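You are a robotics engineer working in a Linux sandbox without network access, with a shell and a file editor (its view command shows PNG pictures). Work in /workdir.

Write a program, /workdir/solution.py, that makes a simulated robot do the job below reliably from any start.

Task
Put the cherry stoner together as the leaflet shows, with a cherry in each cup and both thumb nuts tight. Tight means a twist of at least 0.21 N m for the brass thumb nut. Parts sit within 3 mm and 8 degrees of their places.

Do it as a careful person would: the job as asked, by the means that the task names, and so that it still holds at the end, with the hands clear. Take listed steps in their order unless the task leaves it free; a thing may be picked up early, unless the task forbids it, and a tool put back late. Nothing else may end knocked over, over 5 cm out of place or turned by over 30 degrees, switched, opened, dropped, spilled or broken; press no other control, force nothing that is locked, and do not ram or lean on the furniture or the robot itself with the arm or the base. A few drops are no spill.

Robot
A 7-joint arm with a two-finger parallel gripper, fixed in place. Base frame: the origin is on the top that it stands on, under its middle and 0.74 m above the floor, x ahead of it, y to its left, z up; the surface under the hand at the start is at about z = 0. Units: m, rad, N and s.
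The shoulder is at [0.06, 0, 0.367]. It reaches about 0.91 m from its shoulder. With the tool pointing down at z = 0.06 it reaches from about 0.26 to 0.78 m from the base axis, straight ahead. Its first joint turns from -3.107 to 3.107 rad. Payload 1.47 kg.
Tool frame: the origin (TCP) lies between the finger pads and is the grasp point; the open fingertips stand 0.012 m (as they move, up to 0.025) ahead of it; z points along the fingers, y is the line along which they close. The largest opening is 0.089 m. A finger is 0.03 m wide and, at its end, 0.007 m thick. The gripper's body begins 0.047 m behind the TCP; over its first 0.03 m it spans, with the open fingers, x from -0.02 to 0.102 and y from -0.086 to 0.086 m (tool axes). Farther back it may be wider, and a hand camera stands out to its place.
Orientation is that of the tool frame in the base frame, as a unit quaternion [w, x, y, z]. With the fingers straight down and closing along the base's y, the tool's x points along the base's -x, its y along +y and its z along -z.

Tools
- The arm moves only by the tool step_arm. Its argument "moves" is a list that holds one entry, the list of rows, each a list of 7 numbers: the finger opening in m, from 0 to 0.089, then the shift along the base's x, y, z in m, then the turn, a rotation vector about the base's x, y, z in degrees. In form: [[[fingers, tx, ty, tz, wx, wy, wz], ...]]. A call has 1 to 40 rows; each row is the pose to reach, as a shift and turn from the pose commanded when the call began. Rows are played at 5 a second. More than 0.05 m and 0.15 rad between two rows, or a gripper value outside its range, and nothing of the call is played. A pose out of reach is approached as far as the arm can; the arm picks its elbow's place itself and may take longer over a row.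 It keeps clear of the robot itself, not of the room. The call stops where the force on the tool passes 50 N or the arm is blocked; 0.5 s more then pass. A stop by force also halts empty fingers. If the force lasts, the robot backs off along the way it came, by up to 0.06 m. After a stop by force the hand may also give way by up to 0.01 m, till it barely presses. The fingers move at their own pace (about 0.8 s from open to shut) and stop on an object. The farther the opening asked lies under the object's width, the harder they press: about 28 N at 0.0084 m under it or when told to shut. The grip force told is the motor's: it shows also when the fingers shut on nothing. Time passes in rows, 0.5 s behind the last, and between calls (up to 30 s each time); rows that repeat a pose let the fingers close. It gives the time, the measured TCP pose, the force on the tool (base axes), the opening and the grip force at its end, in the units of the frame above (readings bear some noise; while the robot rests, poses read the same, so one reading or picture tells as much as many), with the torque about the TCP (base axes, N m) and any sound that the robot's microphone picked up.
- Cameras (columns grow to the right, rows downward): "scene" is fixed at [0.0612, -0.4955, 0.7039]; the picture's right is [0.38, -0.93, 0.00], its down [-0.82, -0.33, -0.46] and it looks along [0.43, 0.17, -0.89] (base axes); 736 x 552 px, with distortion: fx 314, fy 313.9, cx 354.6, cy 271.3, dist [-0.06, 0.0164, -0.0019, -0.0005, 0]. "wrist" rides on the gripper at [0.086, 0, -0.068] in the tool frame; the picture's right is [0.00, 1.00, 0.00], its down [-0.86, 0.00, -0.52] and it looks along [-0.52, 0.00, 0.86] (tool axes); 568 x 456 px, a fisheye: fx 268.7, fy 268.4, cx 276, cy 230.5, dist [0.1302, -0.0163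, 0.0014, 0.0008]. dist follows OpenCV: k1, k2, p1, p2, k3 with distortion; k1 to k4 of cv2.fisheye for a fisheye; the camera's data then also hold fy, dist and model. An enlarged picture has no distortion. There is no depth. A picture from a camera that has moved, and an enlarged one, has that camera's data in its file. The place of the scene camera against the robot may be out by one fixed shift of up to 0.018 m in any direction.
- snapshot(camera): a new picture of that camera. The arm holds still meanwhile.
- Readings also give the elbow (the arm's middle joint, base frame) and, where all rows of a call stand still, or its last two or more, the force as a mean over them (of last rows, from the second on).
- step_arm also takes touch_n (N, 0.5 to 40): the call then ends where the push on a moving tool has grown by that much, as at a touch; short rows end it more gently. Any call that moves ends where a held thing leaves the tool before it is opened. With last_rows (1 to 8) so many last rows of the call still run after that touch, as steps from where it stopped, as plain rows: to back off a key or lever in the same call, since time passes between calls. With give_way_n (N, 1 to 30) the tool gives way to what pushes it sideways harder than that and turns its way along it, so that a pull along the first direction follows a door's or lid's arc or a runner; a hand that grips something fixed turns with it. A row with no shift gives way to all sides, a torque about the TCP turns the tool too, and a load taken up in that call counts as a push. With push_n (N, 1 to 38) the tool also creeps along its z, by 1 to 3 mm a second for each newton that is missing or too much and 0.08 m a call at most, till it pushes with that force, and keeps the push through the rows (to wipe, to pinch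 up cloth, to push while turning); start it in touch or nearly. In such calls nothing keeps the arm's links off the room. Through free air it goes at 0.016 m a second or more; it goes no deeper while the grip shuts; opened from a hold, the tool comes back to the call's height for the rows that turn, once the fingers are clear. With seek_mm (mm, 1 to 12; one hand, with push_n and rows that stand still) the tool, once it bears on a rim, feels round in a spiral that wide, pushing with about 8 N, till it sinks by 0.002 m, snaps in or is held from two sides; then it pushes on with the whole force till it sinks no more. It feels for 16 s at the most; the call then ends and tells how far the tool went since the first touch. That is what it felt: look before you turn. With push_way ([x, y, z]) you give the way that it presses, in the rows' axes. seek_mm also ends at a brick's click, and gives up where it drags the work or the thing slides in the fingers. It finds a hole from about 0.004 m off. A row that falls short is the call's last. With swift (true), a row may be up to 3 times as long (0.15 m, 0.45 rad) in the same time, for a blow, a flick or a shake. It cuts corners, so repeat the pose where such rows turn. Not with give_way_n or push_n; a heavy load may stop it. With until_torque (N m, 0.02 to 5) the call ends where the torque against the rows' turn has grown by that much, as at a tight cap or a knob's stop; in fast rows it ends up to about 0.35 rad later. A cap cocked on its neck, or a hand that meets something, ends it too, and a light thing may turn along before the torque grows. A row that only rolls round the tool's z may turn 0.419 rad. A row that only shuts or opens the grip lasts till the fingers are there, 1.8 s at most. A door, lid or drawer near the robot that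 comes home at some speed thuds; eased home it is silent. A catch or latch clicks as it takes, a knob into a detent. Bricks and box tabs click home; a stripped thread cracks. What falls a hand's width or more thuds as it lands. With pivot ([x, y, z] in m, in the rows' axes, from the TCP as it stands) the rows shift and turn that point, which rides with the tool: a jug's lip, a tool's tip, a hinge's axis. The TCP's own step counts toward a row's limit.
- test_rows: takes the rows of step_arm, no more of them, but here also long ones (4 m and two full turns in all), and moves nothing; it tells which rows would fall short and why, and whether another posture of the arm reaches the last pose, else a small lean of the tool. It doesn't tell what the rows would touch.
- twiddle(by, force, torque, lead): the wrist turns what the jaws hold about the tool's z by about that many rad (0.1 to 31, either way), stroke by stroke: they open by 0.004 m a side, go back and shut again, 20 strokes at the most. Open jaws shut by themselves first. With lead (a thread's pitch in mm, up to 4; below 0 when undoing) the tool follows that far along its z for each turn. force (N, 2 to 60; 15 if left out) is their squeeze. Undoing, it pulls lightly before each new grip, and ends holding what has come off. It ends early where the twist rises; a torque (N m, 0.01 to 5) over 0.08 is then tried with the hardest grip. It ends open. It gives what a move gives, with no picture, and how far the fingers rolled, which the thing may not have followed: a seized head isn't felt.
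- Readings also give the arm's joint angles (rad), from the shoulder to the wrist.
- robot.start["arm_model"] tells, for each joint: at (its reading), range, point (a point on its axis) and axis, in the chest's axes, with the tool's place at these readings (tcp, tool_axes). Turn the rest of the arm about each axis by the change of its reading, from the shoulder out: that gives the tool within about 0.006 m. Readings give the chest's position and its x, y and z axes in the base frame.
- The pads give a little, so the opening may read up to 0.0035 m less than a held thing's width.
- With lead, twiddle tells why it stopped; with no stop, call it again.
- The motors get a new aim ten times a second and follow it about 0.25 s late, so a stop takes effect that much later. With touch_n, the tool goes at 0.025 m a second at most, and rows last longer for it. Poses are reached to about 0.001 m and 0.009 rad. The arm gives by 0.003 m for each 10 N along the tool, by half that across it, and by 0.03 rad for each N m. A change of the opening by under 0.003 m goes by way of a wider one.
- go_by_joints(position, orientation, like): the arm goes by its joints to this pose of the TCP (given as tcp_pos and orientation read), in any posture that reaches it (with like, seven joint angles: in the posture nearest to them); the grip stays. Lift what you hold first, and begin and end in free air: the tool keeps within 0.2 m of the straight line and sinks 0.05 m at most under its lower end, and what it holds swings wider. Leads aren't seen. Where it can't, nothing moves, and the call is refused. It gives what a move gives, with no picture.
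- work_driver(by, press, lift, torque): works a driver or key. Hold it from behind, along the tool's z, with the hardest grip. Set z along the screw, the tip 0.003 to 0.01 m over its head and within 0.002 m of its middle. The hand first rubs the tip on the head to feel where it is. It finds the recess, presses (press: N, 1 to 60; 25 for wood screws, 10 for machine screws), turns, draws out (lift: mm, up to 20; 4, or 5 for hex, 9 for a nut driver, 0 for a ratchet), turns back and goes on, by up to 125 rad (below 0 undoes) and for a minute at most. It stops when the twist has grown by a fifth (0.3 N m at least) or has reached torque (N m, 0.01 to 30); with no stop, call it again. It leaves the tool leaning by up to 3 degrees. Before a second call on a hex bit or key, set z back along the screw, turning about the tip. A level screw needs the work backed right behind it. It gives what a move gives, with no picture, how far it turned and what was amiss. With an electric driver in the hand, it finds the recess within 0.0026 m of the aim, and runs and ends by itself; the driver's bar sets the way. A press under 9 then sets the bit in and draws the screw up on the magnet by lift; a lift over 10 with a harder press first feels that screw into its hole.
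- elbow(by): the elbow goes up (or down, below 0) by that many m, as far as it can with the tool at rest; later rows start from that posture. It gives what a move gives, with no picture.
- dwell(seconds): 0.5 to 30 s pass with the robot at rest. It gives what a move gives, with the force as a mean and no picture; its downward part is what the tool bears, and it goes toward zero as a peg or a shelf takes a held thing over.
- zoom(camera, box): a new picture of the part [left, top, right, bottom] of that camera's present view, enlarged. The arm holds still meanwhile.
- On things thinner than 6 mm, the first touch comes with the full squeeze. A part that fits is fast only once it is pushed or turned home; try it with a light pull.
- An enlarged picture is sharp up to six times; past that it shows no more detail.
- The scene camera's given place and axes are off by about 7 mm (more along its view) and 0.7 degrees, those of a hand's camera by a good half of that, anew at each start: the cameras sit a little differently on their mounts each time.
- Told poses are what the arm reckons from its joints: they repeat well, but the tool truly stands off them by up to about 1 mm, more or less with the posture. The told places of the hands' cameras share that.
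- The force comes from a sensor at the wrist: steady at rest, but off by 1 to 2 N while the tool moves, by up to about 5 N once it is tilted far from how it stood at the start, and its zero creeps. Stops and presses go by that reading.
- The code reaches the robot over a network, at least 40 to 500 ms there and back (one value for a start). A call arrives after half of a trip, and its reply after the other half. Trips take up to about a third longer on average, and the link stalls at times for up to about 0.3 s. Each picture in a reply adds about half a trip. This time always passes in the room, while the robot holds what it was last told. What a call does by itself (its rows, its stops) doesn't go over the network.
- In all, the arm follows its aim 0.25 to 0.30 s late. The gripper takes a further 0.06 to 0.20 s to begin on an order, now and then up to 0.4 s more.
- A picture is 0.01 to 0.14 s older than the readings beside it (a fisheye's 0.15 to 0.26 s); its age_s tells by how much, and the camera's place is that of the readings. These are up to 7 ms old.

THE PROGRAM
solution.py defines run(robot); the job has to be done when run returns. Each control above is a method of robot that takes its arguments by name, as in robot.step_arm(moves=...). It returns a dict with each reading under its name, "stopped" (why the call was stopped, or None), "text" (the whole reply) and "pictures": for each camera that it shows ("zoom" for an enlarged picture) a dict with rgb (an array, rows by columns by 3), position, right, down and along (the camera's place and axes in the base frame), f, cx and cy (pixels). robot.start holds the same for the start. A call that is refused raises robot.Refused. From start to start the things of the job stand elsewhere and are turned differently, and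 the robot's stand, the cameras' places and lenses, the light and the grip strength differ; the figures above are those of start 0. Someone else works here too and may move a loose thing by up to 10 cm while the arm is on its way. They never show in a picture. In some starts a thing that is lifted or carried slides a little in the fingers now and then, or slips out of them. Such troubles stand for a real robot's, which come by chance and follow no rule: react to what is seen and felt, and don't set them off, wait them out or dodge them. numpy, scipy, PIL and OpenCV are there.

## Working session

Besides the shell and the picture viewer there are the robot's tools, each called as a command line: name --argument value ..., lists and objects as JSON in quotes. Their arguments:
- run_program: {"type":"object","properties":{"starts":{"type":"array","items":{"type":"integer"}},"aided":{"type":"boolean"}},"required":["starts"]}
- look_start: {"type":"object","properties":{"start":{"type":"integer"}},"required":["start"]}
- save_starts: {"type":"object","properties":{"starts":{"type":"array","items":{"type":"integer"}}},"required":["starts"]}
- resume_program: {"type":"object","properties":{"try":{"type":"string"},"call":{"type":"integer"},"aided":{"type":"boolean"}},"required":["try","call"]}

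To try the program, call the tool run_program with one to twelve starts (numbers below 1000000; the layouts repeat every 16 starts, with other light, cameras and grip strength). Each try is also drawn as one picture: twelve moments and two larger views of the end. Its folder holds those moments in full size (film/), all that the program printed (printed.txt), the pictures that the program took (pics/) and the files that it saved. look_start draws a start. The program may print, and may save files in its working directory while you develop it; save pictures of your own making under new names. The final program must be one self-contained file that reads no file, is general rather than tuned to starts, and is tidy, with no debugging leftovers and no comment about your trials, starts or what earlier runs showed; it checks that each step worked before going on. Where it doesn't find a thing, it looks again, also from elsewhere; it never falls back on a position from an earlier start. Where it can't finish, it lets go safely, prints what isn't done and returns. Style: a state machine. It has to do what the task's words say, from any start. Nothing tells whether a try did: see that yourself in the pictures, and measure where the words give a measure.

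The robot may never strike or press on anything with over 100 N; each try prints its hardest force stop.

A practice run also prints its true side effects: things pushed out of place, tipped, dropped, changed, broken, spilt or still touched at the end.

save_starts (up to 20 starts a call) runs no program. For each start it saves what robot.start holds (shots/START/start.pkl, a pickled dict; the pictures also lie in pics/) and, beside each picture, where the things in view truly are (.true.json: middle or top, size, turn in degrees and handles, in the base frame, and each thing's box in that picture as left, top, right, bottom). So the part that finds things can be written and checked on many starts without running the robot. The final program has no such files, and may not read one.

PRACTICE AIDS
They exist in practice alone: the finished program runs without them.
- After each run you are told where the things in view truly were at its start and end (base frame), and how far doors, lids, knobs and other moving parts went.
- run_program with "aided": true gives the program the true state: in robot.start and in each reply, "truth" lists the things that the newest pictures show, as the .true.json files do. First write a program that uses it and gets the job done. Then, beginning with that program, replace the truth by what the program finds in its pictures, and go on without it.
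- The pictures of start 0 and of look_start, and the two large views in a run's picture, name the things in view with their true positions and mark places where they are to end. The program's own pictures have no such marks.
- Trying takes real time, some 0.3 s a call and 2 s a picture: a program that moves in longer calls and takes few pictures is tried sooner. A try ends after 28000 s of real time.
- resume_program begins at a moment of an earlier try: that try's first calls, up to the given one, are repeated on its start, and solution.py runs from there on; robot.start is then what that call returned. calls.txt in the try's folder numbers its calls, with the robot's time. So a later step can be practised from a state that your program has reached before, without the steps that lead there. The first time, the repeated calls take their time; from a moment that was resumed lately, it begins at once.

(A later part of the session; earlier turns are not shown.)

```bash
cd /workdir && cat src/g_machine.py
```

```text
# ---------------------------------------------------------------- the job

class Slot:
    """A part's place on the base and how the part goes in, all in mm.

    It is lowered from hover above its place and let go at release above it, or at most short above that.
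    ridge is the height of the rim round a pocket.
    """

    def __init__(self, kind, place, hover, release=0.0, short=3.0, ridge=0.0):
        self.kind, self.place, self.filled = kind, pose(np.array(place) * MM), None
        self.hover, self.release, self.short, self.ridge = hover * MM, release * MM, short * MM, ridge * MM


def leaflet_steps():
    posts = [POST_X * side for side in SIDES]
    return [Slot("tub", (0, 0, 10), hover=22, short=4, ridge=7.5), Slot("plate", (0, 0, 46), hover=105),
            *(Slot("cherry", (x, y, 62.3), hover=24, release=4.5) for x, y in CUPS),
            Slot("guard", (0, 0, 52), hover=30, short=4, ridge=6),
            *(Slot("spring", (x, 0, 94.9), hover=88, short=12) for x in posts),
            Slot("head", (0, 0, 83.5), hover=32),
            *(Slot("nut", (x, 0, 135), hover=15, release=8) for x in posts)]


SNUG_TWISTS, TIGHT_TWISTS = (0.07,) * 6, (0.29,) * 4 + (0.25, 0.23)
CHERRY_OPENINGS, CHERRY_SQUEEZES = np.array([19.8, 19.8, 17.4]) * MM, (0.6, 10.0)
MOST_SETBACKS = 30


class Assembly:
    """The state machine. Each state is a method that returns the next state; a Setback leads to recover."""

    def __init__(self, robot):
        self.arm = Arm(robot)
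        self.scene, self.slots = Scene(self.arm), leaflet_steps()
        self.thing = self.slot = self.grip = self.held = self.target = None
        self.setbacks, self.trouble = 0, None

    def run(self):
        state = self.find_base
        while state:
            DEBUG.state(self, state)  #D
            try:
                state = state()
            except OutOfTime:
                self.trouble, state = "the time ran out", self.give_up
            except Exception as trouble:
                DEBUG.log('SETBACK', state.__name__, self.thing and self.thing.kind, str(trouble)[:160], self.arm.tool[:3, 3], '' if isinstance(trouble, Setback) else __import__('traceback').format_exc())  #D
                self.setbacks, self.trouble = self.setbacks + 1, str(trouble)
                state = self.recover if self.setbacks < MOST_SETBACKS else self.give_up

    # ---- getting to know the table

    def find_base(self):
        arm, scene, ahead = self.arm, self.scene, bearing_of(self.arm.tool[:3, 3])
        arm.unwind()
        for bearing in ahead + np.array([0, 0.6, -0.6, 1.2, -1.2]):
            middle, views = around(0.47, bearing, 0), []
            for side in SIDES:
                scene.move_to(aimed(middle, bearing, 0.05, 0.5) @ pose((0, 0.06 * side, 0)))
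                views.append(arm.picture((106, 0, 446, 340)))
            arm.camera.table_colour = np.median([view.image.reshape(-1, 3) for view in views], (0, 1))
            for merit, frame in candidates(Chart(views, middle, 0.4), "base")[:3]:
                base = Thing("base", frame)
                share, base.frame = best_fit(base, [frame], views, (), 6 * MM, False)
                if merit > 0.4 and share > LEAST_SHARE["base"]:
                    scene.base, scene.base_views = base, views
                    scene.fixed.append(base)
                    return self.calibrate
        self.trouble = "the stoner's base was not found"
        return self.give_up

    def calibrate(self):
        """Sees the base from several sides, which gives both its place and the errors of the camera and the joints."""
        arm, base, views = self.arm, self.scene.base, self.scene.base_views
        base.frame = flat(*base.position[:2], 0, yaw_of(base.frame))
        for turn, slant, reach in ((-1.4, 0.35, 0.36), (-1.4, -0.1, 0.26), (0, 0.35, 0.3), (0, -0.15, 0.26),
                                   (1.4, -0.1, 0.26), (1.4, 0.35, 0.36), (0.4, 0, 0.45)):
            with contextlib.suppress(Setback):
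                self.scene.move_to(aimed(base.position + 0.04 * UP, bearing_of(base.position) + turn, slant, reach))
                views.append(arm.picture_of(base.cloud, 0.015))
        share = fit_camera([base], views, (24, 16, 12, 8, 6, 4, 3, 2, 2))
        DEBUG.log('base', share, base.position, np.degrees(yaw_of(base.frame)), arm.camera.error * 1000)  #D
        if share < LEAST_SHARE["base"]:
            self.scene.fixed.remove(base)
            self.scene.base, arm.camera.error = None, np.zeros_like(arm.camera.error)
            raise Setback("the base could not be measured")
        return self.survey

    def survey(self):
        self.scene.survey()
        return self.choose

    # ---- finding a part and taking it

    def frame_of(self, slot):
        return self.scene.base.frame @ slot.place

    def open_slots(self, kind):
        return [slot for slot in self.slots if slot.kind == kind and not slot.filled]

    def goals(self):
        """The slots that the part may go to, each with the frame at which it is let go; cherries go in order."""
        kind = self.thing.kind
        slots = self.open_slots(kind)[:1 if kind == "cherry" else None]
        if self.slot and self.scene.on_posts(self.thing):
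            slots = [self.slot]
        return {slot: raised(self.frame_of(slot), slot.release) for slot in slots}

    def crowds_base(self, thing):
        beyond = np.abs(apply(inverse(self.scene.base.frame), thing.cloud)[:, :2]) - self.scene.base.shape.boxes[0][1, :2]
        return np.linalg.norm(np.maximum(beyond, 0), axis=1).min() < (0.028 if thing.kind in ("nut", "spring") else 0.004)

    def choose(self):
        """Takes up the leaflet's next step; a loose part that lies on the base is set aside first."""
        scene, kind, self.grip = self.scene, next((slot.kind for slot in self.slots if not slot.filled), None), None
        self.arm.straighten()
        if kind is None:
            self.slot = min(self.slots[-2:], key=lambda slot: (slot.filled.times_tightened, slot is self.slot))
            self.thing = self.slot.filled
            return self.plan if self.thing.times_tightened < 2 else self.inspect
        at_hand, slots = [thing for thing in scene.loose if thing.kind == kind], self.open_slots(kind)
        if not at_hand or (scene.surveys == 1 and not self.slots[0].filled and any(map(scene.missing, PARTS))):
            self.trouble = f"no {kind} was found"
            return self.survey if scene.surveys < 6 else self.give_up
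        for self.thing, self.slot in itertools.product(at_hand, slots):
            if not self.thing.setbacks and distance(self.thing.frame, self.frame_of(self.slot)) < 4 * MM:
                return self.check
        wanted = min(at_hand, key=lambda thing: 0.3 * thing.setbacks + distance(thing.frame, self.frame_of(slots[0]))
                     - 0.5 * is_lying(thing) - self.crowds_base(thing) - 10 * scene.on_posts(thing))
        in_the_way = [thing for thing in scene.loose
                      if thing is not wanted and thing.times_set_aside < 2 and self.crowds_base(thing)]
        self.thing, self.slot = wanted, min(slots, key=lambda slot: distance(wanted.frame, self.frame_of(slot)))
        if in_the_way and not scene.on_posts(wanted):
            self.thing, self.slot = min(in_the_way, key=lambda thing: thing.setbacks - thing.cloud[:, 2].max()), None
        return self.locate

    def locate(self):
        scene, thing = self.scene, self.thing
        if scene.refit(thing, scene.look_at(thing.cloud)):
            scene.tidy_clutter()
            return self.plan
        scene.strike(thing)
        raise Setback(f"the {thing.kind} is not where it was seen")

    def workable_grip(self, frame, goals):
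        """The best grip on the part at frame that the arm can reach and, if there are goals, take on to one."""
        arm, thing, room = self.arm, Thing(self.thing.kind, frame), Room(self.scene, without=[self.thing])
        thing.failed_grips = self.thing.failed_grips
        for grip in room.best_grips(thing, goals):
            held, before = Held(thing, inverse(grip) @ frame), backed(grip, 0.06)
            there = sum(room.route(arm.tool, before, fingers(thing.kind)[0]), []) + [grip, before]
            seats = [target @ inverse(held.upright) for _, target in room.best_placings(held, goals, 3)]
            onwards = [arc(raised(before, 0.06), raised(seat, 0.08)) + [seat] for seat in seats] if goals else [[]]
            if any(arm.can_follow(there + onward) for onward in onwards):
                return grip
            DEBUG.log('  unreachable', polar(grip), len(seats))  #D
        return None

    def plan(self):
        """Chooses a grip that serves to put the part in its place, else one to set it or a neighbour aside."""
        scene, thing = self.scene, self.thing
        self.grip = self.workable_grip(thing.frame, list(self.goals().values())) if self.slot else None
        if self.grip is None and thing.times_set_aside < 4:
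            self.grip, self.slot = self.workable_grip(thing.frame, []), self.slot if scene.on_posts(thing) else None
        if self.grip is not None:
            DEBUG.log('  grip', polar(self.grip), 'gap', Room(scene, without=[thing]).hand_gap([self.grip], fingers(thing.kind)[0]), 'slot', self.slot is not None)  #D
            return self.reach
        neighbours = [other for other in scene.others(thing, 0.2) if other in scene.loose and other.times_set_aside < 2]
        for other in sorted(neighbours, key=lambda other: other.gap_to(thing.cloud, 0.2)):
            if Room(scene, without=[thing, other]).best_grips(thing, most=1):
                self.thing, self.slot = other, None
                other.times_set_aside += 1
                return self.locate
        if thing.setbacks and scene.drop_clutter_at(thing):
            return self.choose
        if thing.setbacks % 3 == 2 and thing in scene.loose:
            scene.strike(thing)
        raise Setback(f"there is no way to grip the {thing.kind}")

    def confirm(self, view):
        """Checks that the part still lies as it was measured, and moves the grip along with a small change."""
        thing, before, others = self.thing, self.thing.frame, self.scene.others(self.thing)
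        if len(view.outline(thing, others)[0]) < 12:
            return
        share = fit_edges(thing, [view], spread_of(thing, 1.5 * MM, True), others, reaches=(9, 6, 4, 3))
        if is_lying(thing):
            thing.frame = thing.frame @ pose((0, 0, -apply(inverse(before), thing.position)[2]))
        DEBUG.log('  confirm', share, (thing.position - before[:3, 3]) * 1000, DEBUG.error(thing))  #D
        if share < 0.8 * LEAST_SHARE[thing.kind] or distance(thing.frame, before) > 3.5 * MM:
            thing.frame = before
            if thing.setbacks % 4 < 3:
                raise Setback(f"the {thing.kind} does not lie as it did")
        self.grip = thing.frame @ inverse(before) @ self.grip

    def reach(self):
        arm, thing = self.arm, self.thing
        arm.opening = fingers(thing.kind)[0]
        self.scene.move_to(backed(self.grip, 0.06))
        self.confirm(arm.close_up(thing.cloud))
        arm.steady_at(backed(self.grip, 0.06))
        if not arm.feel_to(self.grip, 4) and distance(arm.tool, self.grip) > 2.5 * MM:
            raise Setback(f"the hand met something on its way to the {thing.kind}")
        self.confirm(arm.close_up(thing.cloud))
        arm.steady_at(self.grip)
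        return self.grasp

    def grasp(self):
        """Closes the fingers; on a cherry, which bruises, only a little beyond its width."""
        arm, thing = self.arm, self.thing
        _, width, squeezed, _ = fingers(thing.kind)
        openings, (least, most) = (CHERRY_OPENINGS, CHERRY_SQUEEZES) if thing.kind == "cherry" else ([squeezed], (0, 60))
        for opening in openings:
            arm.set_fingers(opening)
            if arm.squeeze > least:
                break
        DEBUG.log('  shut', arm.opening * 1000, arm.gap * 1000, arm.squeeze)  #D
        if not arm.holds or abs(arm.gap - width) > 4.5 * MM or arm.squeeze > most:
            if not arm.holds and thing in self.scene.loose:
                self.scene.strike(thing)
            raise Setback(f"the fingers did not close on the {thing.kind} alone")
        if thing.kind == "nut" and self.slot and self.scene.on_posts(thing):
            self.target = raised(self.frame_of(self.slot), self.slot.release)
            return self.tighten
        view = arm.close_up(thing.cloud)
        self.confirm(view)
        planned, off = inverse(self.grip) @ thing.frame, inverse(view.tool) @ self.grip
        hold = pose(off[:3, 3] * (1, 0, 1), turn_of(off) * (0, 1, 0)) @ planned
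        self.held = Held(thing, hold, Tracing(Thing(thing.kind, view.tool @ hold), view))
        if self.slot and self.scene.on_posts(thing):
            self.target = min(placings(self.held, self.frame_of(self.slot)),
                              key=lambda placing: angle_between(arm.tool, placing[1]))[0]
            return self.push_home
        return self.lift

    def lift(self):
        arm = self.arm
        ways = filter(arm.can_follow, Room(self.scene, self.held).ways_out(arm.tool, arm.gap))
        if not arm.follow(next(ways, line(arm.tool, backed(arm.tool, 0.05), 5 * MM)), touch_n=14):
            if arm.holds and distance(arm.tool, self.grip) < 0.01:
                self.held = None
            raise Setback(f"the {self.thing.kind} did not come up")
        self.grip = None
        return self.carry

    # ---- putting it in

    def still_holds(self):
        """A cherry is held too lightly for the grip force to be sure, so it is also looked for between the fingers."""
        arm = self.arm
        if not self.held or arm.holds or self.thing.kind != "cherry":
            return bool(self.held) and arm.holds
        centre = (arm.tool @ self.held.hold)[:3, 3]
        view = arm.close_up(centre[None])
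        DEBUG.log('  between', redness(centre, [view]), arm.squeeze)  #D
        return redness(centre, [view]) > 0.35

    def has_slid(self):
        """Whether the part has moved in the fingers; if so, the hold is measured anew."""
        arm, held, kind = self.arm, self.held, self.thing.kind
        if not self.still_holds():
            raise Setback(f"the {kind} slipped out")
        if kind == "cherry":
            return False
        view = arm.close_up(apply(arm.tool @ held.hold, self.thing.shape.cloud))
        kept, slid = (Thing(kind, view.tool @ held.hold, held.tracing) for _ in range(2))
        axes = (view.tool @ pose(turn=(0, np.arctan2(*held.hold[::2, 2]) * (kind == "spring"), 0)))[:3, :3]
        free = np.array([1, 1, kind != "spring", 1, 1, kind in OUTLINES]) * MM
        kept_share = fit_edges(kept, [view], free * (0.3, 0.3, 0.3, 4, 4, 2), axes=axes, reaches=(3, 2.5, 2.5))
        search_edges(slid, [view], free * (3, 0.3, 4, 4, 60, 2), axes=axes, rounds=7, count=600)
        slid_share = fit_edges(slid, [view], free * (1, 0.3, 1, 4, 20, 2), axes=axes, reaches=(4, 3, 2.5, 2.5))
        change = inverse(view.tool) @ slid.frame
        DEBUG.log('  hold', len(held.tracing.edges[0]), kept_share, slid_share, (change - held.hold)[:3, 3] * 1000, np.degrees(turn_of(change @ inverse(held.hold))).round(1), DEBUG.error(Thing(kind, view.tool @ held.hold)), arm.gap * 1000, arm.squeeze)  #D
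        if slid_share < max(kept_share + 0.25, 0.55) or held.slides > 5:
            return False
        held.hold, held.slides = change, held.slides + 1
        return True

    def seat(self):
        """The tool's pose when the part is at its target."""
        return self.target @ inverse(self.held.upright)

    def hover(self):
        return raised(self.seat(), self.slot.hover if self.slot else 0.025)

    def targets(self, room):
        """Where the held part could go, the best first: into a slot if it is meant to, else onto open table.

        A spot from which it can later be taken to its slot comes before the others.
        """
        goals = self.goals()
        for _, target in room.best_placings(self.held, goals.values(), 8) if self.slot else ():
            yield min(goals, key=lambda slot: distance(goals[slot], target)), target
        spots = list(itertools.islice(room.free_spots(self.thing), 60))
        handy = (spot for spot in spots if self.workable_grip(spot, list(goals.values())) is not None)
        for spot in itertools.chain(handy, spots, (raised(spot, 6 * MM) for spot in spots)):
            for _, target in room.best_placings(self.held, [spot], 2):
                yield None, target

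    def carry(self):
        arm, room = self.arm, Room(self.scene, self.held)
        for self.slot, self.target in self.targets(room):
            legs = room.low_route(arm.tool, self.hover(), arm.gap)
            if arm.can_follow(sum(legs, []) + [self.seat()]):
                DEBUG.log('  seat', polar(self.seat()), 'slot', self.slot is not None, 'top', max([0] + [leg[-1][2, 3] for leg in legs]))  #D
                for leg in legs:
                    arm.travel(leg)
                if self.has_slid():
                    return self.carry
                return self.put_down if not self.slot or self.slot.kind == "cherry" else self.insert
            DEBUG.log('  unreachable', polar(self.seat()))  #D
        raise Setback(f"there is nowhere to put the {self.thing.kind}")

    def lower(self):
        """Lowers the part till it touches; tells how far it is then over its seat."""
        arm, floor = self.arm, self.seat()[2, 3]
        beyond = -MM if self.thing.kind == "cherry" else 2 * MM
        if arm.tool[2, 3] > floor - beyond + MM:
            arm.feel_to(raised(arm.tool, floor - beyond - arm.tool[2, 3]), 4)
        DEBUG.log('  lowered', (arm.tool[:3, 3] - self.seat()[:3, 3]) * 1000, arm.reply['force'], arm.reply['torque'], (arm.stopped or '')[:60], arm.gap * 1000)  #D
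        if not self.still_holds():
            raise Setback(f"the {self.thing.kind} slipped out")
        return arm.tool[2, 3] - floor

    def back_up(self):
        arm = self.arm
        if not arm.feel_to(raised(arm.tool, self.hover()[2, 3] - arm.tool[2, 3]), 14) and not self.still_holds():
            raise Setback(f"the {self.thing.kind} slipped out")
        return arm.tool[2, 3] > self.hover()[2, 3] - 3 * MM

    def put_down(self):
        """Sets a part on the table, or a cherry in its cup."""
        self.arm.steady_at(self.hover())
        if self.lower() > (9 if self.thing.kind in OUTLINES else 6) * MM:
            self.back_up()
            self.slot = None
            raise Setback(f"something is in the way of the {self.thing.kind}")
        return self.release

    def cornered(self, corner, height, offset, tilt):
        """The tool's pose when that corner of the part is lowest, at height and by offset nearer to its ridges.

        The ridge along the long wall has a gap, so the wall's other end is turned a little away from it.
        """
        x, y = corner
        pivot = self.thing.shape.bounds[1] * (x, y, 0)
        tipped = pose(pivot + (x * offset, y * offset, height), (-0.08 * y * tilt, 0.055 * x * tilt, 0.006 * x * y))
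        return self.target @ tipped @ pose(-pivot) @ inverse(self.held.hold)

    def tip_into_pocket(self, attempt):
        """Dips a corner of the gripped wall into the pocket, draws it to the ridges there and levels the part."""
        arm, dipped = self.arm, self.slot.ridge - 3 * MM
        gripped = inverse(self.held.hold)[:2, 3] / self.thing.shape.bounds[1, :2]
        corner = np.where(gripped < 0, -1, 1)
        corner[np.abs(gripped).argmin()] *= (-1) ** attempt
        cornered = functools.partial(self.cornered, corner)
        above, inside = (cornered(height, -2.5 * MM, 1) for height in (self.slot.hover - 6 * MM, dipped))
        arm.travel(line(arm.tool, above, 3 * MM))
        arm.steady_at(above)
        if not arm.feel_to(inside, 4) and distance(arm.tool, inside) > 2 * MM:
            return np.inf
        arm.follow([cornered(dipped, offset * MM, 1) for offset in (-1.5, -0.6, 0.2, 0.8, 1.3, 1.3)]
                   + [cornered(dipped, MM, tilt) for tilt in np.linspace(0.85, 0, 7)]
                   + [cornered(dipped - MM, 0.4 * MM, 0)], touch_n=12)
        DEBUG.log('  tipped', corner, (arm.tool[:3, 3] - self.seat()[:3, 3]) * 1000, arm.reply['force'], arm.reply['torque'], (arm.stopped or '')[:60])  #D
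        return np.inf if arm.stopped else self.lower()

    def slide_down_posts(self):
        """Lowers the part, and feels for the way on wherever it catches; tells how far it stays over its seat."""
        short = self.lower()
        for _ in range(3):
            if short <= self.slot.short:
                break
            self.arm.seek(7)
            DEBUG.log('  seek', (self.arm.tool[:3, 3] - self.seat()[:3, 3]) * 1000, (self.arm.stopped or '')[:90])  #D
            if np.hypot(*((self.arm.tool @ self.held.hold) - self.target)[:2, 3]) > 5 * MM:
                return np.inf
            short, before = self.lower(), short
            if short > before - MM:
                break
        return short

    def insert(self):
        for attempt in range(4 if self.slot.ridge else 3):
            self.arm.steady_at(self.hover())
            if (self.tip_into_pocket(attempt) if self.slot.ridge else self.slide_down_posts()) <= self.slot.short:
                return self.tighten if self.slot.kind == "nut" else self.release
            if not self.back_up():
                return self.release
            if self.has_slid():
                return self.carry
        self.slot = None
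        raise Setback(f"the {self.thing.kind} does not go in")

    def push_home(self):
        """Levels a part that hangs on the posts and works it down."""
        arm = self.arm
        arm.follow(line(arm.tool, raised(self.seat(), arm.tool[2, 3] - self.seat()[2, 3] + 2 * MM), MM), touch_n=14)
        return self.release if self.slide_down_posts() <= self.slot.short or not self.back_up() else self.insert

    def tighten(self):
        """A nut that is tightened alone levers the far end of the head up, so the first one is left a little slack."""
        alone = len(self.open_slots("nut")) > 1
        fast = any(self.arm.twiddle(25, twist) for twist in (SNUG_TWISTS if alone else TIGHT_TWISTS))
        if fast and alone:
            self.arm.twiddle(-4.5, TIGHT_TWISTS[0])
        self.thing.times_tightened += fast and not alone
        return self.release

    def release(self):
        arm, thing = self.arm, self.thing
        arm.set_fingers(fingers(thing.kind)[3])
        thing.frame, self.held = raised(self.target, -self.slot.release if self.slot else 0), None
        arm.travel(line(arm.tool, raised(arm.tool, 0.03), 0.008))
        if self.slot:
            return self.check
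        thing.times_set_aside += 1
        return self.choose

    def check(self):
        """Looks whether the part sits in its place, and whether the cherries are still in their cups."""
        scene, thing, slot = self.scene, self.thing, self.slot
        views = scene.look_at(thing.cloud)
        shown, right = scene.seating(thing, self.frame_of(slot), slot.ridge, views)
        self.vacate(slot)
        scene.loose = [other for other in scene.loose if other is not thing]
        if not right:
            scene.loose += [thing] if shown else []
            raise Setback(f"the {thing.kind} does not sit right")
        slot.filled = thing
        scene.placed.append(thing)
        for cup in [slot for slot in self.slots if slot.kind == "cherry" and slot.filled]:
            crown = cup.filled.cloud[:30]
            if all(view.shows(crown, scene.others(cup.filled)).all() for view in views):
                DEBUG.log('  red', redness(cup.filled.position, views)) if redness(cup.filled.position, views) < 0.7 else 0  #D
                if redness(cup.filled.position, views) < 0.25:
                    self.vacate(cup)
        return self.choose

    def vacate(self, slot):
        self.scene.placed = [thing for thing in self.scene.placed if thing is not slot.filled]
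        slot.filled = None

    # ---- setbacks and the end

    def recover(self):
        """Gets the hand clear, and looks again for the part if it is no longer where it was."""
        arm, scene, thing = self.arm, self.scene, self.thing
        if arm.stopped == FELL_SHORT:
            arm.follow(line(arm.tool, raised(arm.tool, max(0.01, 0.3 - arm.tool[2, 3])), 0.02))
            arm.unwind()
        if thing is None:
            return self.choose if scene.base else self.find_base
        thing.setbacks += 1
        if self.grip is not None:
            thing.failed_grips.append(self.grip)
        if self.still_holds():
            self.slot = self.slot if thing.setbacks % 3 else None
            return self.carry
        if self.held:
            thing.frame, self.held = arm.tool @ self.held.hold, None
            scene.loose = [other for other in scene.loose if other is not thing]
        arm.set_fingers(max(arm.opening, fingers(thing.kind)[3]))
        if arm.tool[2, 3] < 0.2:
            arm.feel_to(backed(arm.tool, 0.05), 14)
        if thing not in scene.things:
            scene.search_near(thing)
        return self.choose

    def inspect(self):
        views = self.scene.look_at(self.scene.base.cloud)
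        astray = [slot.kind for slot in self.slots[-3:]
                  if not all(self.scene.seating(slot.filled, self.frame_of(slot), slot.ridge, views))]
        print("Not sure of: " + ", ".join(astray) if astray else "The stoner is put together and both nuts are tight.")
        return None

    def give_up(self):
        """Puts down what is held, draws the hand back and tells what is left."""
        arm = self.arm
            if self.held:
                arm.feel_to(raised(arm.tool, 0.03 - arm.tool[2, 3]), 3)
            if self.held or arm.holds:
                arm.set_fingers(fingers(self.thing.kind)[3])
            arm.feel_to(raised(arm.tool, max(0.02, 0.25 - arm.tool[2, 3])), 14)
        left = [slot.kind for slot in self.slots
                if not slot.filled or (slot.kind == "nut" and not slot.filled.times_tightened)]
        print(f"Stopped, since {self.trouble}. Not done:", ", ".join(left))
        return None


def run(robot):
    robot = DEBUG.begin(robot)  #D
    if robot is None: return  #D
    Assembly(robot).run()
```

```bash
cd /workdir && cat src/d_arm.py | sed -n 85,212p; ls -d tries/* 2>/dev/null | tail -14; ls
```

```text
        return np.inf
    forearm = np.arctan2(-wrist @ inward, wrist[2]) + np.arccos(min(1, (stretch + 0.0347 / stretch) / 0.702)) + 0.222
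    bent_back = forearm + np.arctan2(-axis @ inward, -axis[2]) - np.pi
    return (30 * max(stretch - 0.6, 0) + 10 * max(0.16 - stretch, 0) + 0.1 * roll + 1.5 * max(roll - 2.1, 0)
            + max(bent_back - 0.4, 0))


class Arm:
    """The robot's controls in terms of tool poses."""

    def __init__(self, robot):
        self.robot, self.camera, self.opening = robot, Camera(robot.start), 0.089
        self.deadline = robot.start["t"] + MOST_SECONDS
        self.note(robot.start)

    def note(self, reply):
        w, x, y, z = reply["orientation"]
        self.gap, self.squeeze, self.joints = reply["finger_gap"], reply["gripper_force"], reply["joint angles"]
        self.tool = self.camera.true_tool(pose(reply["tcp_pos"], Rotation.from_quat([x, y, z, w]).as_matrix()), self.joints)
        self.stopped, self.reply = reply["stopped"], reply
        if reply["t"] > self.deadline:
            self.deadline += 120
            raise OutOfTime

    @property
    def holds(self):
        return self.squeeze > 0.4 and self.gap > 1.2 * MM

    def rows(self, path):
        rows, turn = [], np.zeros(3)
        for goal in path:
            short = turn_of(goal @ inverse(self.tool))
            turn = min((short, short - 2 * np.pi * unit(short)), key=lambda way: np.linalg.norm(way - turn))
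            rows.append([float(v) for v in (self.opening, *(goal[:3, 3] - self.tool[:3, 3]), *np.degrees(turn))])
        return [rows]

    def follow(self, path, **options):
        """Plays a path of tool poses; tells whether it was played to its end."""
        path = list(path)
        while path:
            path[:1] = line(self.tool, path[0], 0.048)
            count = 1
            while count < min(len(path), 40) and angle_between(self.tool, path[count]) < 3:
                count += 1
            self.note(self.robot.step_arm(moves=self.rows(path[:count]), **options))
            if distance(self.tool, path[count - 1]) > 0.025 or angle_between(self.tool, path[count - 1]) > 0.2:
                self.stopped = self.stopped or FELL_SHORT
            if self.stopped:
                return False
            path = path[count:]
        return True

    def travel(self, path):
        if not self.follow(path):
            raise Setback(f"a move was stopped: {self.stopped}")

    def steady_at(self, goal):
        """Goes to a pose close by and takes up the slack of the joints."""
        for _ in range(4):
            if distance(self.tool, goal) < 0.45 * MM and angle_between(self.tool, goal) < 0.006:
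                return
            self.travel(line(self.tool, goal, 0.015))

    def feel_to(self, goal, force):
        """Goes straight to a pose, gently and slower at the end; tells whether it got there without a touch."""
        path = [self.tool] + line(self.tool, goal, 4 * MM)
        return self.follow(path[1:-2] + line(path[-3:][0], goal, 2 * MM), touch_n=force)

    def seek(self, force):
        """Presses down and feels round for the way in."""
        self.note(self.robot.step_arm(moves=self.rows([self.tool] * 3), push_n=force, seek_mm=3.5, push_way=[0, 0, -1]))

    def set_fingers(self, opening):
        self.opening = opening
        self.note(self.robot.step_arm(moves=self.rows([self.tool] * 3)))

    def can_follow(self, path):
        """Asks the robot whether it would reach a path."""
        picks = np.unique(np.linspace(0, len(path) - 1, 40).astype(int))
        try:
            return "would fall short" not in self.robot.test_rows(moves=self.rows([path[k] for k in picks]))["text"]
        except self.robot.Refused:
            return False

    def go_by_joints(self, goal, like):
        x, y, z, w = Rotation.from_matrix(goal[:3, :3]).as_quat().tolist()
        like = [float(angle) for angle in like]
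        self.note(self.robot.go_by_joints(position=goal[:3, 3].tolist(), orientation=[w, x, y, z], like=like))

    def unwind(self):
        """Goes by the joints to the plain posture: elbow over the arm, fingers down, camera outward. For free air."""
        radius, bearing, z, *_ = polar(self.tool)
        for radius in (max(radius, 0.3), 0.42):
            with contextlib.suppress(self.robot.Refused):
                goal = tool_at(around(radius, bearing, max(z, 0.3)), bearing)
                return self.go_by_joints(goal, [bearing, 0, 0, 2, 0, 1.1, 0])

    def straighten(self):
        """Brings a drifted elbow back over the arm; for an empty hand in free air."""
        if max(abs(self.joints[2]), abs(self.joints[4]) / 2) > 0.35:
            _, bearing, _, roll, *_ = polar(self.tool)
            with contextlib.suppress(self.robot.Refused):
                self.go_by_joints(self.tool, [bearing, self.joints[1], 0, self.joints[3], 0, self.joints[5], -roll])

    def picture(self, box):
        self.note(self.robot.dwell(seconds=0.5))
        reply = self.robot.zoom(camera="wrist", box=[int(v) for v in box])
        view = View(reply["pictures"]["zoom"], self.camera, self.reply["tcp_pos"], self.joints, self.gap)
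        DEBUG.picture(view, reply, self)  #D
        return view

    def picture_of(self, points, margin, halves=(70, 205)):
        """An enlarged picture of the points and of margin around them; halves bounds its half width in pixels."""
        local = apply(inverse(self.camera.frame(self.tool)), points)
        pixels = np.clip(self.camera.fisheye(local), (40, 0), (520, 340))
        half = np.ptp(pixels, axis=0).max() / 2 + margin * self.camera.lens["f"] / np.linalg.norm(local, axis=1).mean()
        middle, half = (pixels.min(0) + pixels.max(0)) / 2, np.clip(half, *halves)
        return self.picture(np.clip(np.r_[middle - half, middle + half], 0, (568, 456, 568, 456)))

    def close_up(self, points):
        """A picture of what is at or between the fingers."""
        return self.picture_of(points, 0.006, (105, 160))

    def twiddle(self, by, torque):
        """Turns the nut in the fingers; tells whether it stood fast against the torque."""
        self.note(self.robot.twiddle(by=by, force=20, torque=torque, lead=THREAD_PITCH_MM * float(np.sign(by))))
        DEBUG.log('  twiddle', by, torque, self.reply.get('fingers rolled'), (self.stopped or '')[-20:], self.tool[2, 3])  #D
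        return "torque" in (self.stopped or "")
pics
runs
shots
solution.py
src
start0
tools
viz
```

```bash
cd /workdir && cat src/e_scene.py; cat tools/lg.sh
```

```text
# ---------------------------------------------------------------- what is where

PARTS = {"plate": 1, "head": 1, "guard": 1, "cherry": 6, "tub": 1, "nut": 2, "spring": 2}
LEAST_SHARE = {"base": 0.4, "plate": 0.5, "head": 0.55, "tub": 0.5, "guard": 0.48, "cherry": 0.33, "nut": 0.52,
               "spring": 0.38, "board": 0.72, "dish": 0.55}
SEATED_SHARE, SURE_GUARD_SHARE = 0.5, 0.58
REST_HEIGHT = {"cherry": 10 * MM, "nut": 7.5 * MM, "spring": 24.9 * MM}
VOXEL = 8 * MM


def aimed(target, yaw, slant, reach):
    """A tool pose whose camera looks at the target from reach away, slanting towards yaw."""
    tool = tool_at((0, 0, 0), yaw, slant + 0.2)
    eye = target - reach * np.array([np.sin(slant) * np.cos(yaw), np.sin(slant) * np.sin(yaw), -np.cos(slant)])
    return pose(eye - apply(tool, Camera.PLACE)) @ tool


def overlooking(target, reach, sideways):
    """A comfortable tool pose for a look at the target from above."""
    radius = np.hypot(*(target - SHOULDER)[:2])
    slant = np.arcsin(np.clip((radius - np.clip(radius + 0.03, 0.33, 1.0 - reach)) / reach, -0.7, 0.7))
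    shift = sideways * np.cross(unit((target - SHOULDER) * (1, 1, 0)), UP)
    return pose(shift) @ aimed(target, bearing_of(target), slant, reach)


def is_lying(thing):
    return thing.kind == "spring" and abs(thing.frame[2, 2]) < 0.7


def is_tipped(thing):
    """Whether the thing leans, as it can only on a neighbour."""
    return thing.kind != "cherry" and 0.15 < abs(thing.frame[2, 2]) < (0.98 if thing.kind in REST_HEIGHT else 0.999)


def at_rest(thing, others):
    """The frame at which the thing rests level on what lies under its middle."""
    rest, yaw, floor = flat(0, 0, REST_HEIGHT.get(thing.kind, 0)), yaw_of(thing.frame), 0.0
    if is_lying(thing):
        rest, yaw = LYING, np.arctan2(thing.frame[1, 2], thing.frame[0, 2])
    highest = max(13 * MM, thing.position[2] - rest[2, 3] + 7 * MM)
    for other in others:
        spot = apply(inverse(other.frame), thing.position)[:2]
        for low, high in other.shape.boxes:
            top = other.position[2] + high[2]
            if np.all((low[:2] < spot) & (spot < high[:2])) and top < highest:
                floor = max(floor, top)
    return flat(*thing.position[:2], floor, yaw) @ rest


def leaning(thing):
    """Frames at which a thing that seems to rest level may in truth lean on a neighbour."""
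    if is_lying(thing):
        return [raised(thing.frame, 5 * MM) @ pose(turn=(0, angle, 0)) for angle in (-0.5, -0.25, 0.25, 0.5)]
    if thing.kind in OUTLINES:
        length, width, _ = thing.shape.bounds[1]
        tips = [(rise, side * rise * way) for rise in (5 * MM, 11 * MM) for side in SIDES
                for way in np.diag([1 / width, 1 / length, 0])[:2]]
        return [thing.frame @ pose((0, 0, rise), tip) for rise, tip in tips]
    ways = [np.array([np.cos(k * np.pi / 4), np.sin(k * np.pi / 4), 0]) for k in range(8)]
    if thing.kind == "spring":
        top = pose(REST_HEIGHT["spring"] * UP)
        return [pose(thing.position - 2 * MM * UP) @ top @ pose(turn=angle * way) @ inverse(top)
                for angle in (0.3, 0.6) for way in ways]
    return [pose(thing.position + 4 * MM * UP, 0.42 * way) for way in ways if thing.kind == "nut"]


def perches(thing, ridge):
    """Frames at which a thing that seems to sit in its pocket may in truth stand on the ridge round it."""
    length, width, _ = 2 * thing.shape.bounds[1]
    tipped = [pose((2.5 * MM * x, 2.5 * MM * y, ridge / 2), (y * ridge / width, -x * ridge / length, 0))
              for x, y in ((1, 0), (-1, 0), (0, 1), (0, -1))]
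    return [thing.frame @ change for change in tipped + [pose(ridge * UP)]]


def clearance(thing, others):
    """How far the thing is from the others; below zero if it reaches into one."""
    return min([0.02] + [other.gap_to(thing.cloud) for other in others if other.kind != "stand"])


def spread_of(thing, slack, level):
    """How far a thing's six coordinates may be off; a level thing keeps its height and lean."""
    size = np.linalg.norm(np.ptp(thing.shape.bounds, axis=0)) / 2
    lean = 0 if level or thing.kind == "cherry" else 0.4 * slack / size if thing.kind in OUTLINES else 0.12
    spin = slack / size if thing.kind in OUTLINES or is_lying(thing) else 0
    return np.array([slack, slack, 0 if level else slack, lean, lean, spin])


def best_fit(thing, starts, views, others, slack, level):
    """Fits the thing from each of the frames; returns the largest share of edges that fit, and its frame."""
    fits = []
    for start in starts:
        trial, likeness = Thing(thing.kind, start), 1.0
        search_edges(trial, views, spread_of(trial, slack, level), others, rounds=6)
        if is_lying(trial):
            trial.frame, striped = on_coils(trial.frame, views, others)
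            likeness = ramp(striped, 0.4, 0.75)
        elif thing.kind == "cherry":
            likeness = ramp(redness(trial.position, views), 0.2, 0.5)
        share = fit_edges(trial, views, spread_of(trial, slack, level), others)
        fits.append((share * float(likeness), trial.frame))
    return max(fits, key=lambda fit: fit[0])


def settle(thing, views, others, slack):
    """Fits a thing that lies about slack from its frame, at rest unless it clearly is not; returns the share."""
    share, frame = best_fit(thing, [at_rest(thing, others)], views, others, slack, True)
    level = Thing(thing.kind, frame)
    gap = clearance(level, others)
    if thing.kind in PARTS and (share < 0.85 or gap < -2.5 * MM):
        starts = [thing.frame, frame] + (leaning(level) if gap < 0.012 else [])
        free_share, free = best_fit(thing, starts, views, others, slack, False)
        differs = is_tipped(Thing(thing.kind, free)) or abs(free[2, 3] - frame[2, 3]) > 4.5 * MM
        floor = frame[2, 3] if thing.kind in OUTLINES else 0
        sunk = min(Thing(thing.kind, free).cloud[:, 2].min(), free[2, 3] - floor) < -2.5 * MM
        if differs and not sunk and free_share > share + (0.08 if gap > -2.5 * MM else -0.05):
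            share, frame = free_share, free
    thing.frame = frame
    return share


class Scene:
    """The things on the table, as far as the camera has seen them."""

    def __init__(self, arm):
        self.arm, self.base, self.base_views, self.surveys = arm, None, [], 0
        self.fixed, self.loose, self.placed = [Thing("stand", np.eye(4))], [], []
        self.disproved, self.last_known = [], {}
        self.surface, self.clutter = np.zeros((0, 3)), np.zeros((0, 3))

    @property
    def things(self):
        return self.fixed + self.loose + self.placed

    def others(self, thing, within=0.3):
        return [other for other in self.things if other is not thing and distance(other.frame, thing.frame) < within]

    def missing(self, kind):
        return PARTS.get(kind, 1) - sum(thing.kind == kind for thing in self.things)

    def strike(self, thing):
        """Forgets a loose thing that proved not to be where it was seen."""
        self.loose.remove(thing)
        self.disproved.append(thing)

    def floor_at(self, points):
        """The height of what the camera saw lowest near each point; infinite where it saw nothing."""
        nearby = cKDTree(self.surface[:, :2]).query_ball_point(np.asarray(points)[:, :2], 0.025)
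        return np.array([np.percentile(self.surface[near, 2], 20) if len(near) > 6 else np.inf for near in nearby])

    def map_surface(self, pairs):
        """Keeps the small cubes in which the stereo pairs found a surface; low ones over bare table are no clutter."""
        cubes = [np.round(self.surface / VOXEL).astype(int)]
        for pair in pairs:
            points = stereo_points(*pair)
            points = points[(np.abs(points[:, 2] - 0.15) < 0.17) & (np.linalg.norm(points[:, :2], axis=1) < 1.1)]
            keys = np.round(points / VOXEL + 200).astype(int) @ (400 ** 2, 400, 1)
            keys, counts = np.unique(keys, return_counts=True)
            cubes.append(np.transpose(np.unravel_index(keys[counts >= 12], (400,) * 3)) - 200)
        self.surface = np.unique(np.vstack(cubes), axis=0) * VOXEL
        table, above = cKDTree(self.surface[self.surface[:, 2] < 0.012, :2]), self.surface[self.surface[:, 2] > 0.02]
        solid = (above[:, 2] > 0.06) | (table.query_ball_point(above[:, :2], 0.012, return_length=True) < 4)
        self.clutter = above[cKDTree(above[solid, :2]).query(above[:, :2])[0] < 0.014]

    def tidy_clutter(self):
        """Drops from the clutter the robot and the shadow of its stand, what the known things explain, and specks."""
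        points, (low, high) = self.clutter, SHAPES["stand"].bounds
        beside_stand = np.maximum(low - points, points - high)[:, :2].max(1) > 2 * VOXEL
        points = points[beside_stand & (np.hypot(*(points - SHOULDER)[:, :2].T) > 0.13)]
        known = np.vstack([thing.cloud for thing in self.things])
        points = points[cKDTree(known * (1, 1, 0.6)).query(points * (1, 1, 0.6))[0] > 0.018]
        if len(points):
            cells = np.round((points - points.min(0)) / VOXEL).astype(int)
            grid = np.zeros(cells.max(0) + 1, bool)
            grid[tuple(cells.T)] = True
            labels = ndimage.label(grid, np.ones((3, 3, 3)))[0][tuple(cells.T)]
            points = points[np.bincount(labels)[labels] >= 25]
        self.clutter = points

    def drop_clutter_at(self, thing):
        """Leaves the low clutter round a thing to the sense of touch; tells whether there was any."""
        low = (np.linalg.norm(self.clutter - thing.position, axis=1) < 0.1) & (self.clutter[:, 2] < 0.05)
        self.clutter = self.clutter[~low]
        return low.any()

    def on_posts(self, thing):
        """Whether a post goes through the thing."""
        holes = {"plate": (POST_X * MM, 0, 0), "head": (POST_X * MM, 0, 0.037), "spring": (0, 0, 0), "nut": (0, 0, 0)}
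        if thing.kind not in holes or abs(thing.frame[2, 2]) < 0.9:
            return False
        x, y, z = apply(inverse(self.base.frame) @ thing.frame, holes[thing.kind])
        return np.hypot(abs(x) - POST_X * MM, y) < 5 * MM and z - REST_HEIGHT.get(thing.kind, 0) < (POST_TOP - 2) * MM

    def fits_in(self, thing):
        """Whether a thing could be there: on a post, or resting on the table or on another thing and inside none."""
        others = self.others(thing)
        gap = min(thing.cloud[:, 2].min() + 4 * MM, clearance(thing, others))
        rests = -3.5 * MM < gap < 9 * MM or self.on_posts(thing)
        return rests and all(distance(other.frame, thing.frame) > (4 if other in self.placed else 8) * MM
                             for other in others if other.kind != "base")

    def is_open(self, thing):
        """Whether the thing's rough place is neither taken nor under the clutter."""
        foot = thing.position[None] + 2 * MM * UP
        if thing.kind in OUTLINES:
            return self.floor_at(foot)[0] < 0.06 and all(other.gap_to(foot) > 0 for other in self.others(thing))
        return self.floor_at(foot)[0] < (0.022 if distance(thing.frame, self.base.frame) > 0.17 else 0.2)

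    def rough_places(self, chart, kind):
        """Where a thing of the kind may be, with merits: on the chart, on the parts in place, or where one was lost."""
        tops = {part.position[2] + part.shape.boxes[0][1, 2] for part in self.placed if part.shape.boxes}
        charts = [chart] + [Chart(chart.views, self.base.position + top * UP, 0.17) for top in tops if kind in PARTS]
        places = [place for chart in charts for place in candidates(chart, kind)]
        if kind in self.last_known and kind in OUTLINES:
            places.append((0.6, at_rest(self.last_known[kind], self.others(self.last_known[kind]))))
        doubts = [thing.frame for thing in self.disproved if thing.kind == kind]
        return sorted([(merit - 0.2 * sum(distance(frame, doubt) < 0.02 for doubt in doubts), frame)
                       for merit, frame in places], key=lambda entry: -entry[0])

    def convincing_share(self, thing):
        """How much of a new thing's outline has to fit: more for the clear guard, and at first for an odd spring."""
        odd = thing.kind == "spring" and (is_tipped(thing) and not is_lying(thing) or thing.position[2] > 0.045)
        if odd and self.surveys < 3 and not self.on_posts(thing):
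            return 0.72
        return SURE_GUARD_SHARE if thing.kind == "guard" else LEAST_SHARE[thing.kind]

    def identify(self, chart):
        """Looks on the chart for the missing things."""
        for kind in filter(self.missing, ("dish", "board", *PARTS)):
            found = []
            for merit, frame in self.rough_places(chart, kind):
                thing = Thing(kind, frame)
                if merit < 0.33 or sum(score > merit + 0.75 for score, _ in found) >= self.missing(kind):
                    break
                views = [view for view in chart.views if view.shows(thing.position[None])[0]]
                taken = [other for other in self.things + [other for _, other in found] if other.kind == kind]
                if views and self.is_open(thing) and all(distance(frame, other.frame) > 0.012 for other in taken):
                    views.sort(key=lambda view: unit(thing.position - view.eye)[2])
                    share = settle(thing, views[:6], self.others(thing), (6 if kind in OUTLINES else 3) * MM)
                    DEBUG.log('  cand', kind, merit, share, thing.position, lean_of(thing.frame), self.fits_in(thing))  #D
                    if share >= self.convincing_share(thing) and self.fits_in(thing):
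                        found.append((merit + share - 0.3 * is_tipped(thing), thing))
            for _, thing in sorted(found, key=lambda entry: -entry[0]):
                if self.missing(kind) and self.fits_in(thing):
                    (self.loose if kind in PARTS else self.fixed).append(thing)
                    DEBUG.log('found', kind, thing.position, DEBUG.error(thing))  #D
        self.tidy_clutter()

    def survey(self):
        """Takes stereo pairs over the work area and looks for whatever is missing; the first also helps to calibrate."""
        arm, views, ahead = self.arm, [], bearing_of(self.base.position)
        inner, outer = ((0.45, -0.1, -0.65, -1.2), (-1.15, -0.72, -0.3, 0.07, 0.44))
        self.surveys += 1
        if self.surveys % 2 == 0:
            inner, outer = (1.1, 0.7, 0.2, -0.4, -0.95, -1.5, -1.9), (-1.5, -0.95, -0.5, -0.1, 0.27, 0.65, 1.0)
        for radius, slant, turns, way in ((0.29, -0.08, inner, 1), (0.64, 0.21, outer, -1)):
            for turn in turns:
                near = 0.1 * (way < 0 and turn < -0.6)
                station = aimed(around(radius - near, ahead + turn, 0), ahead + turn, slant, 0.49)
                for side in SIDES:
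                    self.move_to(station @ pose((0, side * way * 0.025, 0)))
                    views.append(arm.picture((126, 0, 426, 300)))
        if not len(self.surface):
            arm.camera.table_colour = np.median([view.image[::4, ::4].reshape(-1, 3) for view in views], (0, 1))
        self.map_surface(zip(views[::2], views[1::2]))
        self.identify(Chart(views, around(0.22, ahead, 0), 0.66))
        if self.base_views:
            large = [thing for thing in self.loose if thing.kind in OUTLINES and not is_tipped(thing)]
            fit_camera([self.base] + large, self.base_views + views, (6, 4, 3, 2, 2))
            DEBUG.log('camera', self.base.position, np.degrees(yaw_of(self.base.frame)), arm.camera.error * 1000)  #D
            self.base_views = []

    def search_near(self, lost):
        """Looks for the missing things from several sides, round the place where one was lost."""
        views, place, self.last_known[lost.kind] = [], lost.position * (1, 1, 0), lost
        for sideways in (-0.11, 0.11):
            for outward in (-0.06, 0.06)[::int(np.sign(sideways))]:
                target = place + outward * unit((place - SHOULDER) * (1, 1, 0))
                self.move_to(overlooking(target, 0.38, sideways))
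                views.append(self.arm.picture_of(place[None], 0.19))
        for things in (self.fixed, self.loose):
            things[:] = [thing for thing in things if thing.kind in ("stand", "base")
                         or np.linalg.norm((thing.position - place)[:2]) > 0.15 or self.refit(thing, views)]
        self.identify(Chart(views, place, 0.25))

    def refit(self, thing, views):
        """Measures a known thing anew; tells whether the pictures show it."""
        trials = [Thing(thing.kind, thing.frame)]
        shares = [settle(trials[0], views, self.others(thing), 2.5 * MM)]
        if thing.kind in OUTLINES and shares[0] < 0.75:
            nearby = candidates(Chart(views, thing.position, 0.17), thing.kind)[:2]
            trials += [Thing(thing.kind, frame) for _, frame in nearby]
            trials += [Thing(thing.kind, thing.frame @ flat(x * 5 * MM, y * 5 * MM)) for x in SIDES for y in SIDES]
            shares += [settle(trial, views, self.others(thing), 3 * MM) - 0.05 for trial in trials[1:]]
        if max(shares) >= LEAST_SHARE[thing.kind]:
            thing.frame = trials[np.argmax(shares)].frame
        DEBUG.log('  fit', thing.kind, np.array(shares).round(2), thing.position, DEBUG.error(thing))  #D
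        return max(shares) >= LEAST_SHARE[thing.kind]

    def fit_near(self, seated, ridge, views, others):
        """The share and frame of the best fit of a part that should be as seated is, but may be perched or askew."""
        goal, large = seated.frame, seated.kind in OUTLINES
        fits = [best_fit(seated, [goal], views, others, MM, True)]
        if ridge:
            share, frame = best_fit(seated, perches(seated, ridge), views, others, 0.7 * MM, True)
            fits.append((share + 0.05, frame))
        level = max(fits, key=lambda fit: fit[0])
        DEBUG.log('  level', [round(fit[0], 2) for fit in fits]) if ridge else 0  #D
        if seated.kind == "guard" and level[0] >= SURE_GUARD_SHARE:
            return level
        starts = [goal, raised(goal, 6 * MM)] + (leaning(seated)[:4] if large else [])
        free = best_fit(seated, starts, views, others, 1.5 * MM, False)
        if large and max(level[0], free[0]) < 0.68:
            starts = [start @ flat(x * 5 * MM, y * 5 * MM) for start in starts for x in SIDES for y in SIDES]
            free = best_fit(seated, [free[1]] + starts, views, others, 3 * MM, False)
        DEBUG.log('  free', level[0], free[0], (free[1] - goal)[:3, 3] * 1000, np.degrees(lean_of(free[1])))  #D
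        return free if free[0] > level[0] + 0.1 and free[1][2, 3] > goal[2, 3] - 2.5 * MM else level

    def seating(self, thing, goal, ridge, views):
        """Measures a part that should be seated at goal; tells whether the pictures show it, and whether seated."""
        seated = Thing(thing.kind, goal)
        share, frame = self.fit_near(seated, ridge, views, [other for other in self.others(seated) if other is not thing])
        shift, lean = frame[:3, 3] - goal[:3, 3], np.arccos(min(1, abs(frame[2, 2])))
        aside, rise = np.hypot(*shift[:2]), abs(shift[2])
        if thing.kind in ("cherry", "spring"):
            right = aside < 4 * MM and rise < 6 * MM and (thing.kind == "cherry" or lean < 0.2)
        elif thing.kind in OUTLINES:
            right = aside < 2.6 * MM and rise + lean * thing.shape.bounds[1, 1] < 3.2 * MM and lean < 0.06
        else:
            right = aside < 2.6 * MM and rise < 3.2 * MM and lean < 0.2
        shown = share >= SEATED_SHARE
        thing.frame = frame if shown else goal
        DEBUG.log('  sits', thing.kind, shown and right, share, shift * 1000, np.degrees(lean), DEBUG.error(thing))  #D
        return shown, shown and right

    def look_at(self, points):
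        """Two close pictures of some points, from either side."""
        views, middle = [], (points.min(0) + points.max(0)) / 2
        stations = [overlooking(middle * (1, 1, 0.6), 0.33, sideways) for sideways in (-0.1, 0.1)]
        for station in sorted(stations, key=lambda station: distance(station, self.arm.tool)):
            self.move_to(station)
            views.append(self.arm.picture_of(points, 0.025))
        return views

    def move_to(self, goal):
        """Takes the empty hand to a free pose."""
        for leg in Room(self).route(self.arm.tool, goal, self.arm.opening):
            self.arm.travel(leg)
#!/bin/bash
# lg.sh dir regex : compact log lines
grep -E "$2" runs/$1/log.txt | sed -E 's/([0-9]\.[0-9]{3})[0-9]+/\1/g; s/stopped in row [0-9]+: //; s/the force on the tool changed by as much.{0,6}/TOUCH/; s/the twist at the wrist rose to the torque asked for/TIGHT/; s/; the commanded.*//; s/, /,/g; s/  +/ /g' | cut -c1-${3:-170}
```

```bash
cd /workdir && ls runs | tail -14; grep -n "times_tightened" -r src; grep -n -A22 "^class Thing" src/*.py | head -50; for d in runs/028_*; do echo $d $(tail -1 $d/calls.txt | cut -c1-60); done
```

```text
027_start97
027_start98
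028_start112
028_start113
028_start114
028_start115
028_start116
028_start118
028_start120
028_start122
028_start124
028_start125
028_start126
028_start127
src/a_geom.py:321:        self.setbacks, self.times_set_aside, self.times_tightened, self.failed_grips = 0, 0, 0, []
src/g_machine.py:121:            self.slot = min(self.slots[-2:], key=lambda slot: (slot.filled.times_tightened, slot is self.slot))
src/g_machine.py:123:            return self.plan if self.thing.times_tightened < 2 else self.inspect
src/g_machine.py:409:        self.thing.times_tightened += fast and not alone
src/g_machine.py:489:                if not slot.filled or (slot.kind == "nut" and not slot.filled.times_tightened)]
src/a_geom.py:316:class Thing:
src/a_geom.py-317-    """A shape of some kind at a pose."""
src/a_geom.py-318-
src/a_geom.py-319-    def __init__(self, kind, frame, shape=None):
src/a_geom.py-320-        self.kind, self.frame, self.shape = kind, frame, shape or SHAPES[kind]
src/a_geom.py-321-        self.setbacks, self.times_set_aside, self.times_tightened, self.failed_grips = 0, 0, 0, []
src/a_geom.py-322-
src/a_geom.py-323-    @property
src/a_geom.py-324-    def position(self):
src/a_geom.py-325-        return self.frame[:3, 3]
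src/a_geom.py-326-
src/a_geom.py-327-    @property
src/a_geom.py-328-    def cloud(self):
src/a_geom.py-329-        return apply(self.frame, self.shape.cloud)
src/a_geom.py-330-
src/a_geom.py-331-    def hides(self, eye, points, margin):
src/a_geom.py-332-        back = inverse(self.frame)
src/a_geom.py-333-        return self.shape.hides(apply(back, eye), apply(back, points), margin)
src/a_geom.py-334-
src/a_geom.py-335-    def gap_to(self, points, most=0.02):
src/a_geom.py-336-        return self.shape.gap_to(apply(inverse(self.frame), points), most)
runs/028_start112 975 1793.3 s zoom
runs/028_start113 878 1560.0 s zoom
runs/028_start114 916 1721.0 s zoom
runs/028_start115 1031 1740.9 s zoom
runs/028_start116 886 1445.2 s zoom
runs/028_start118 878 1632.8 s zoom
runs/028_start120 946 1620.4 s zoom
runs/028_start122 1079 2706.9 s step_arm
runs/028_start124 902 1569.1 s zoom
runs/028_start125 1064 1844.8 s zoom
runs/028_start126 1049 1608.0 s zoom
runs/028_start127 82 91.2 s zoom
```

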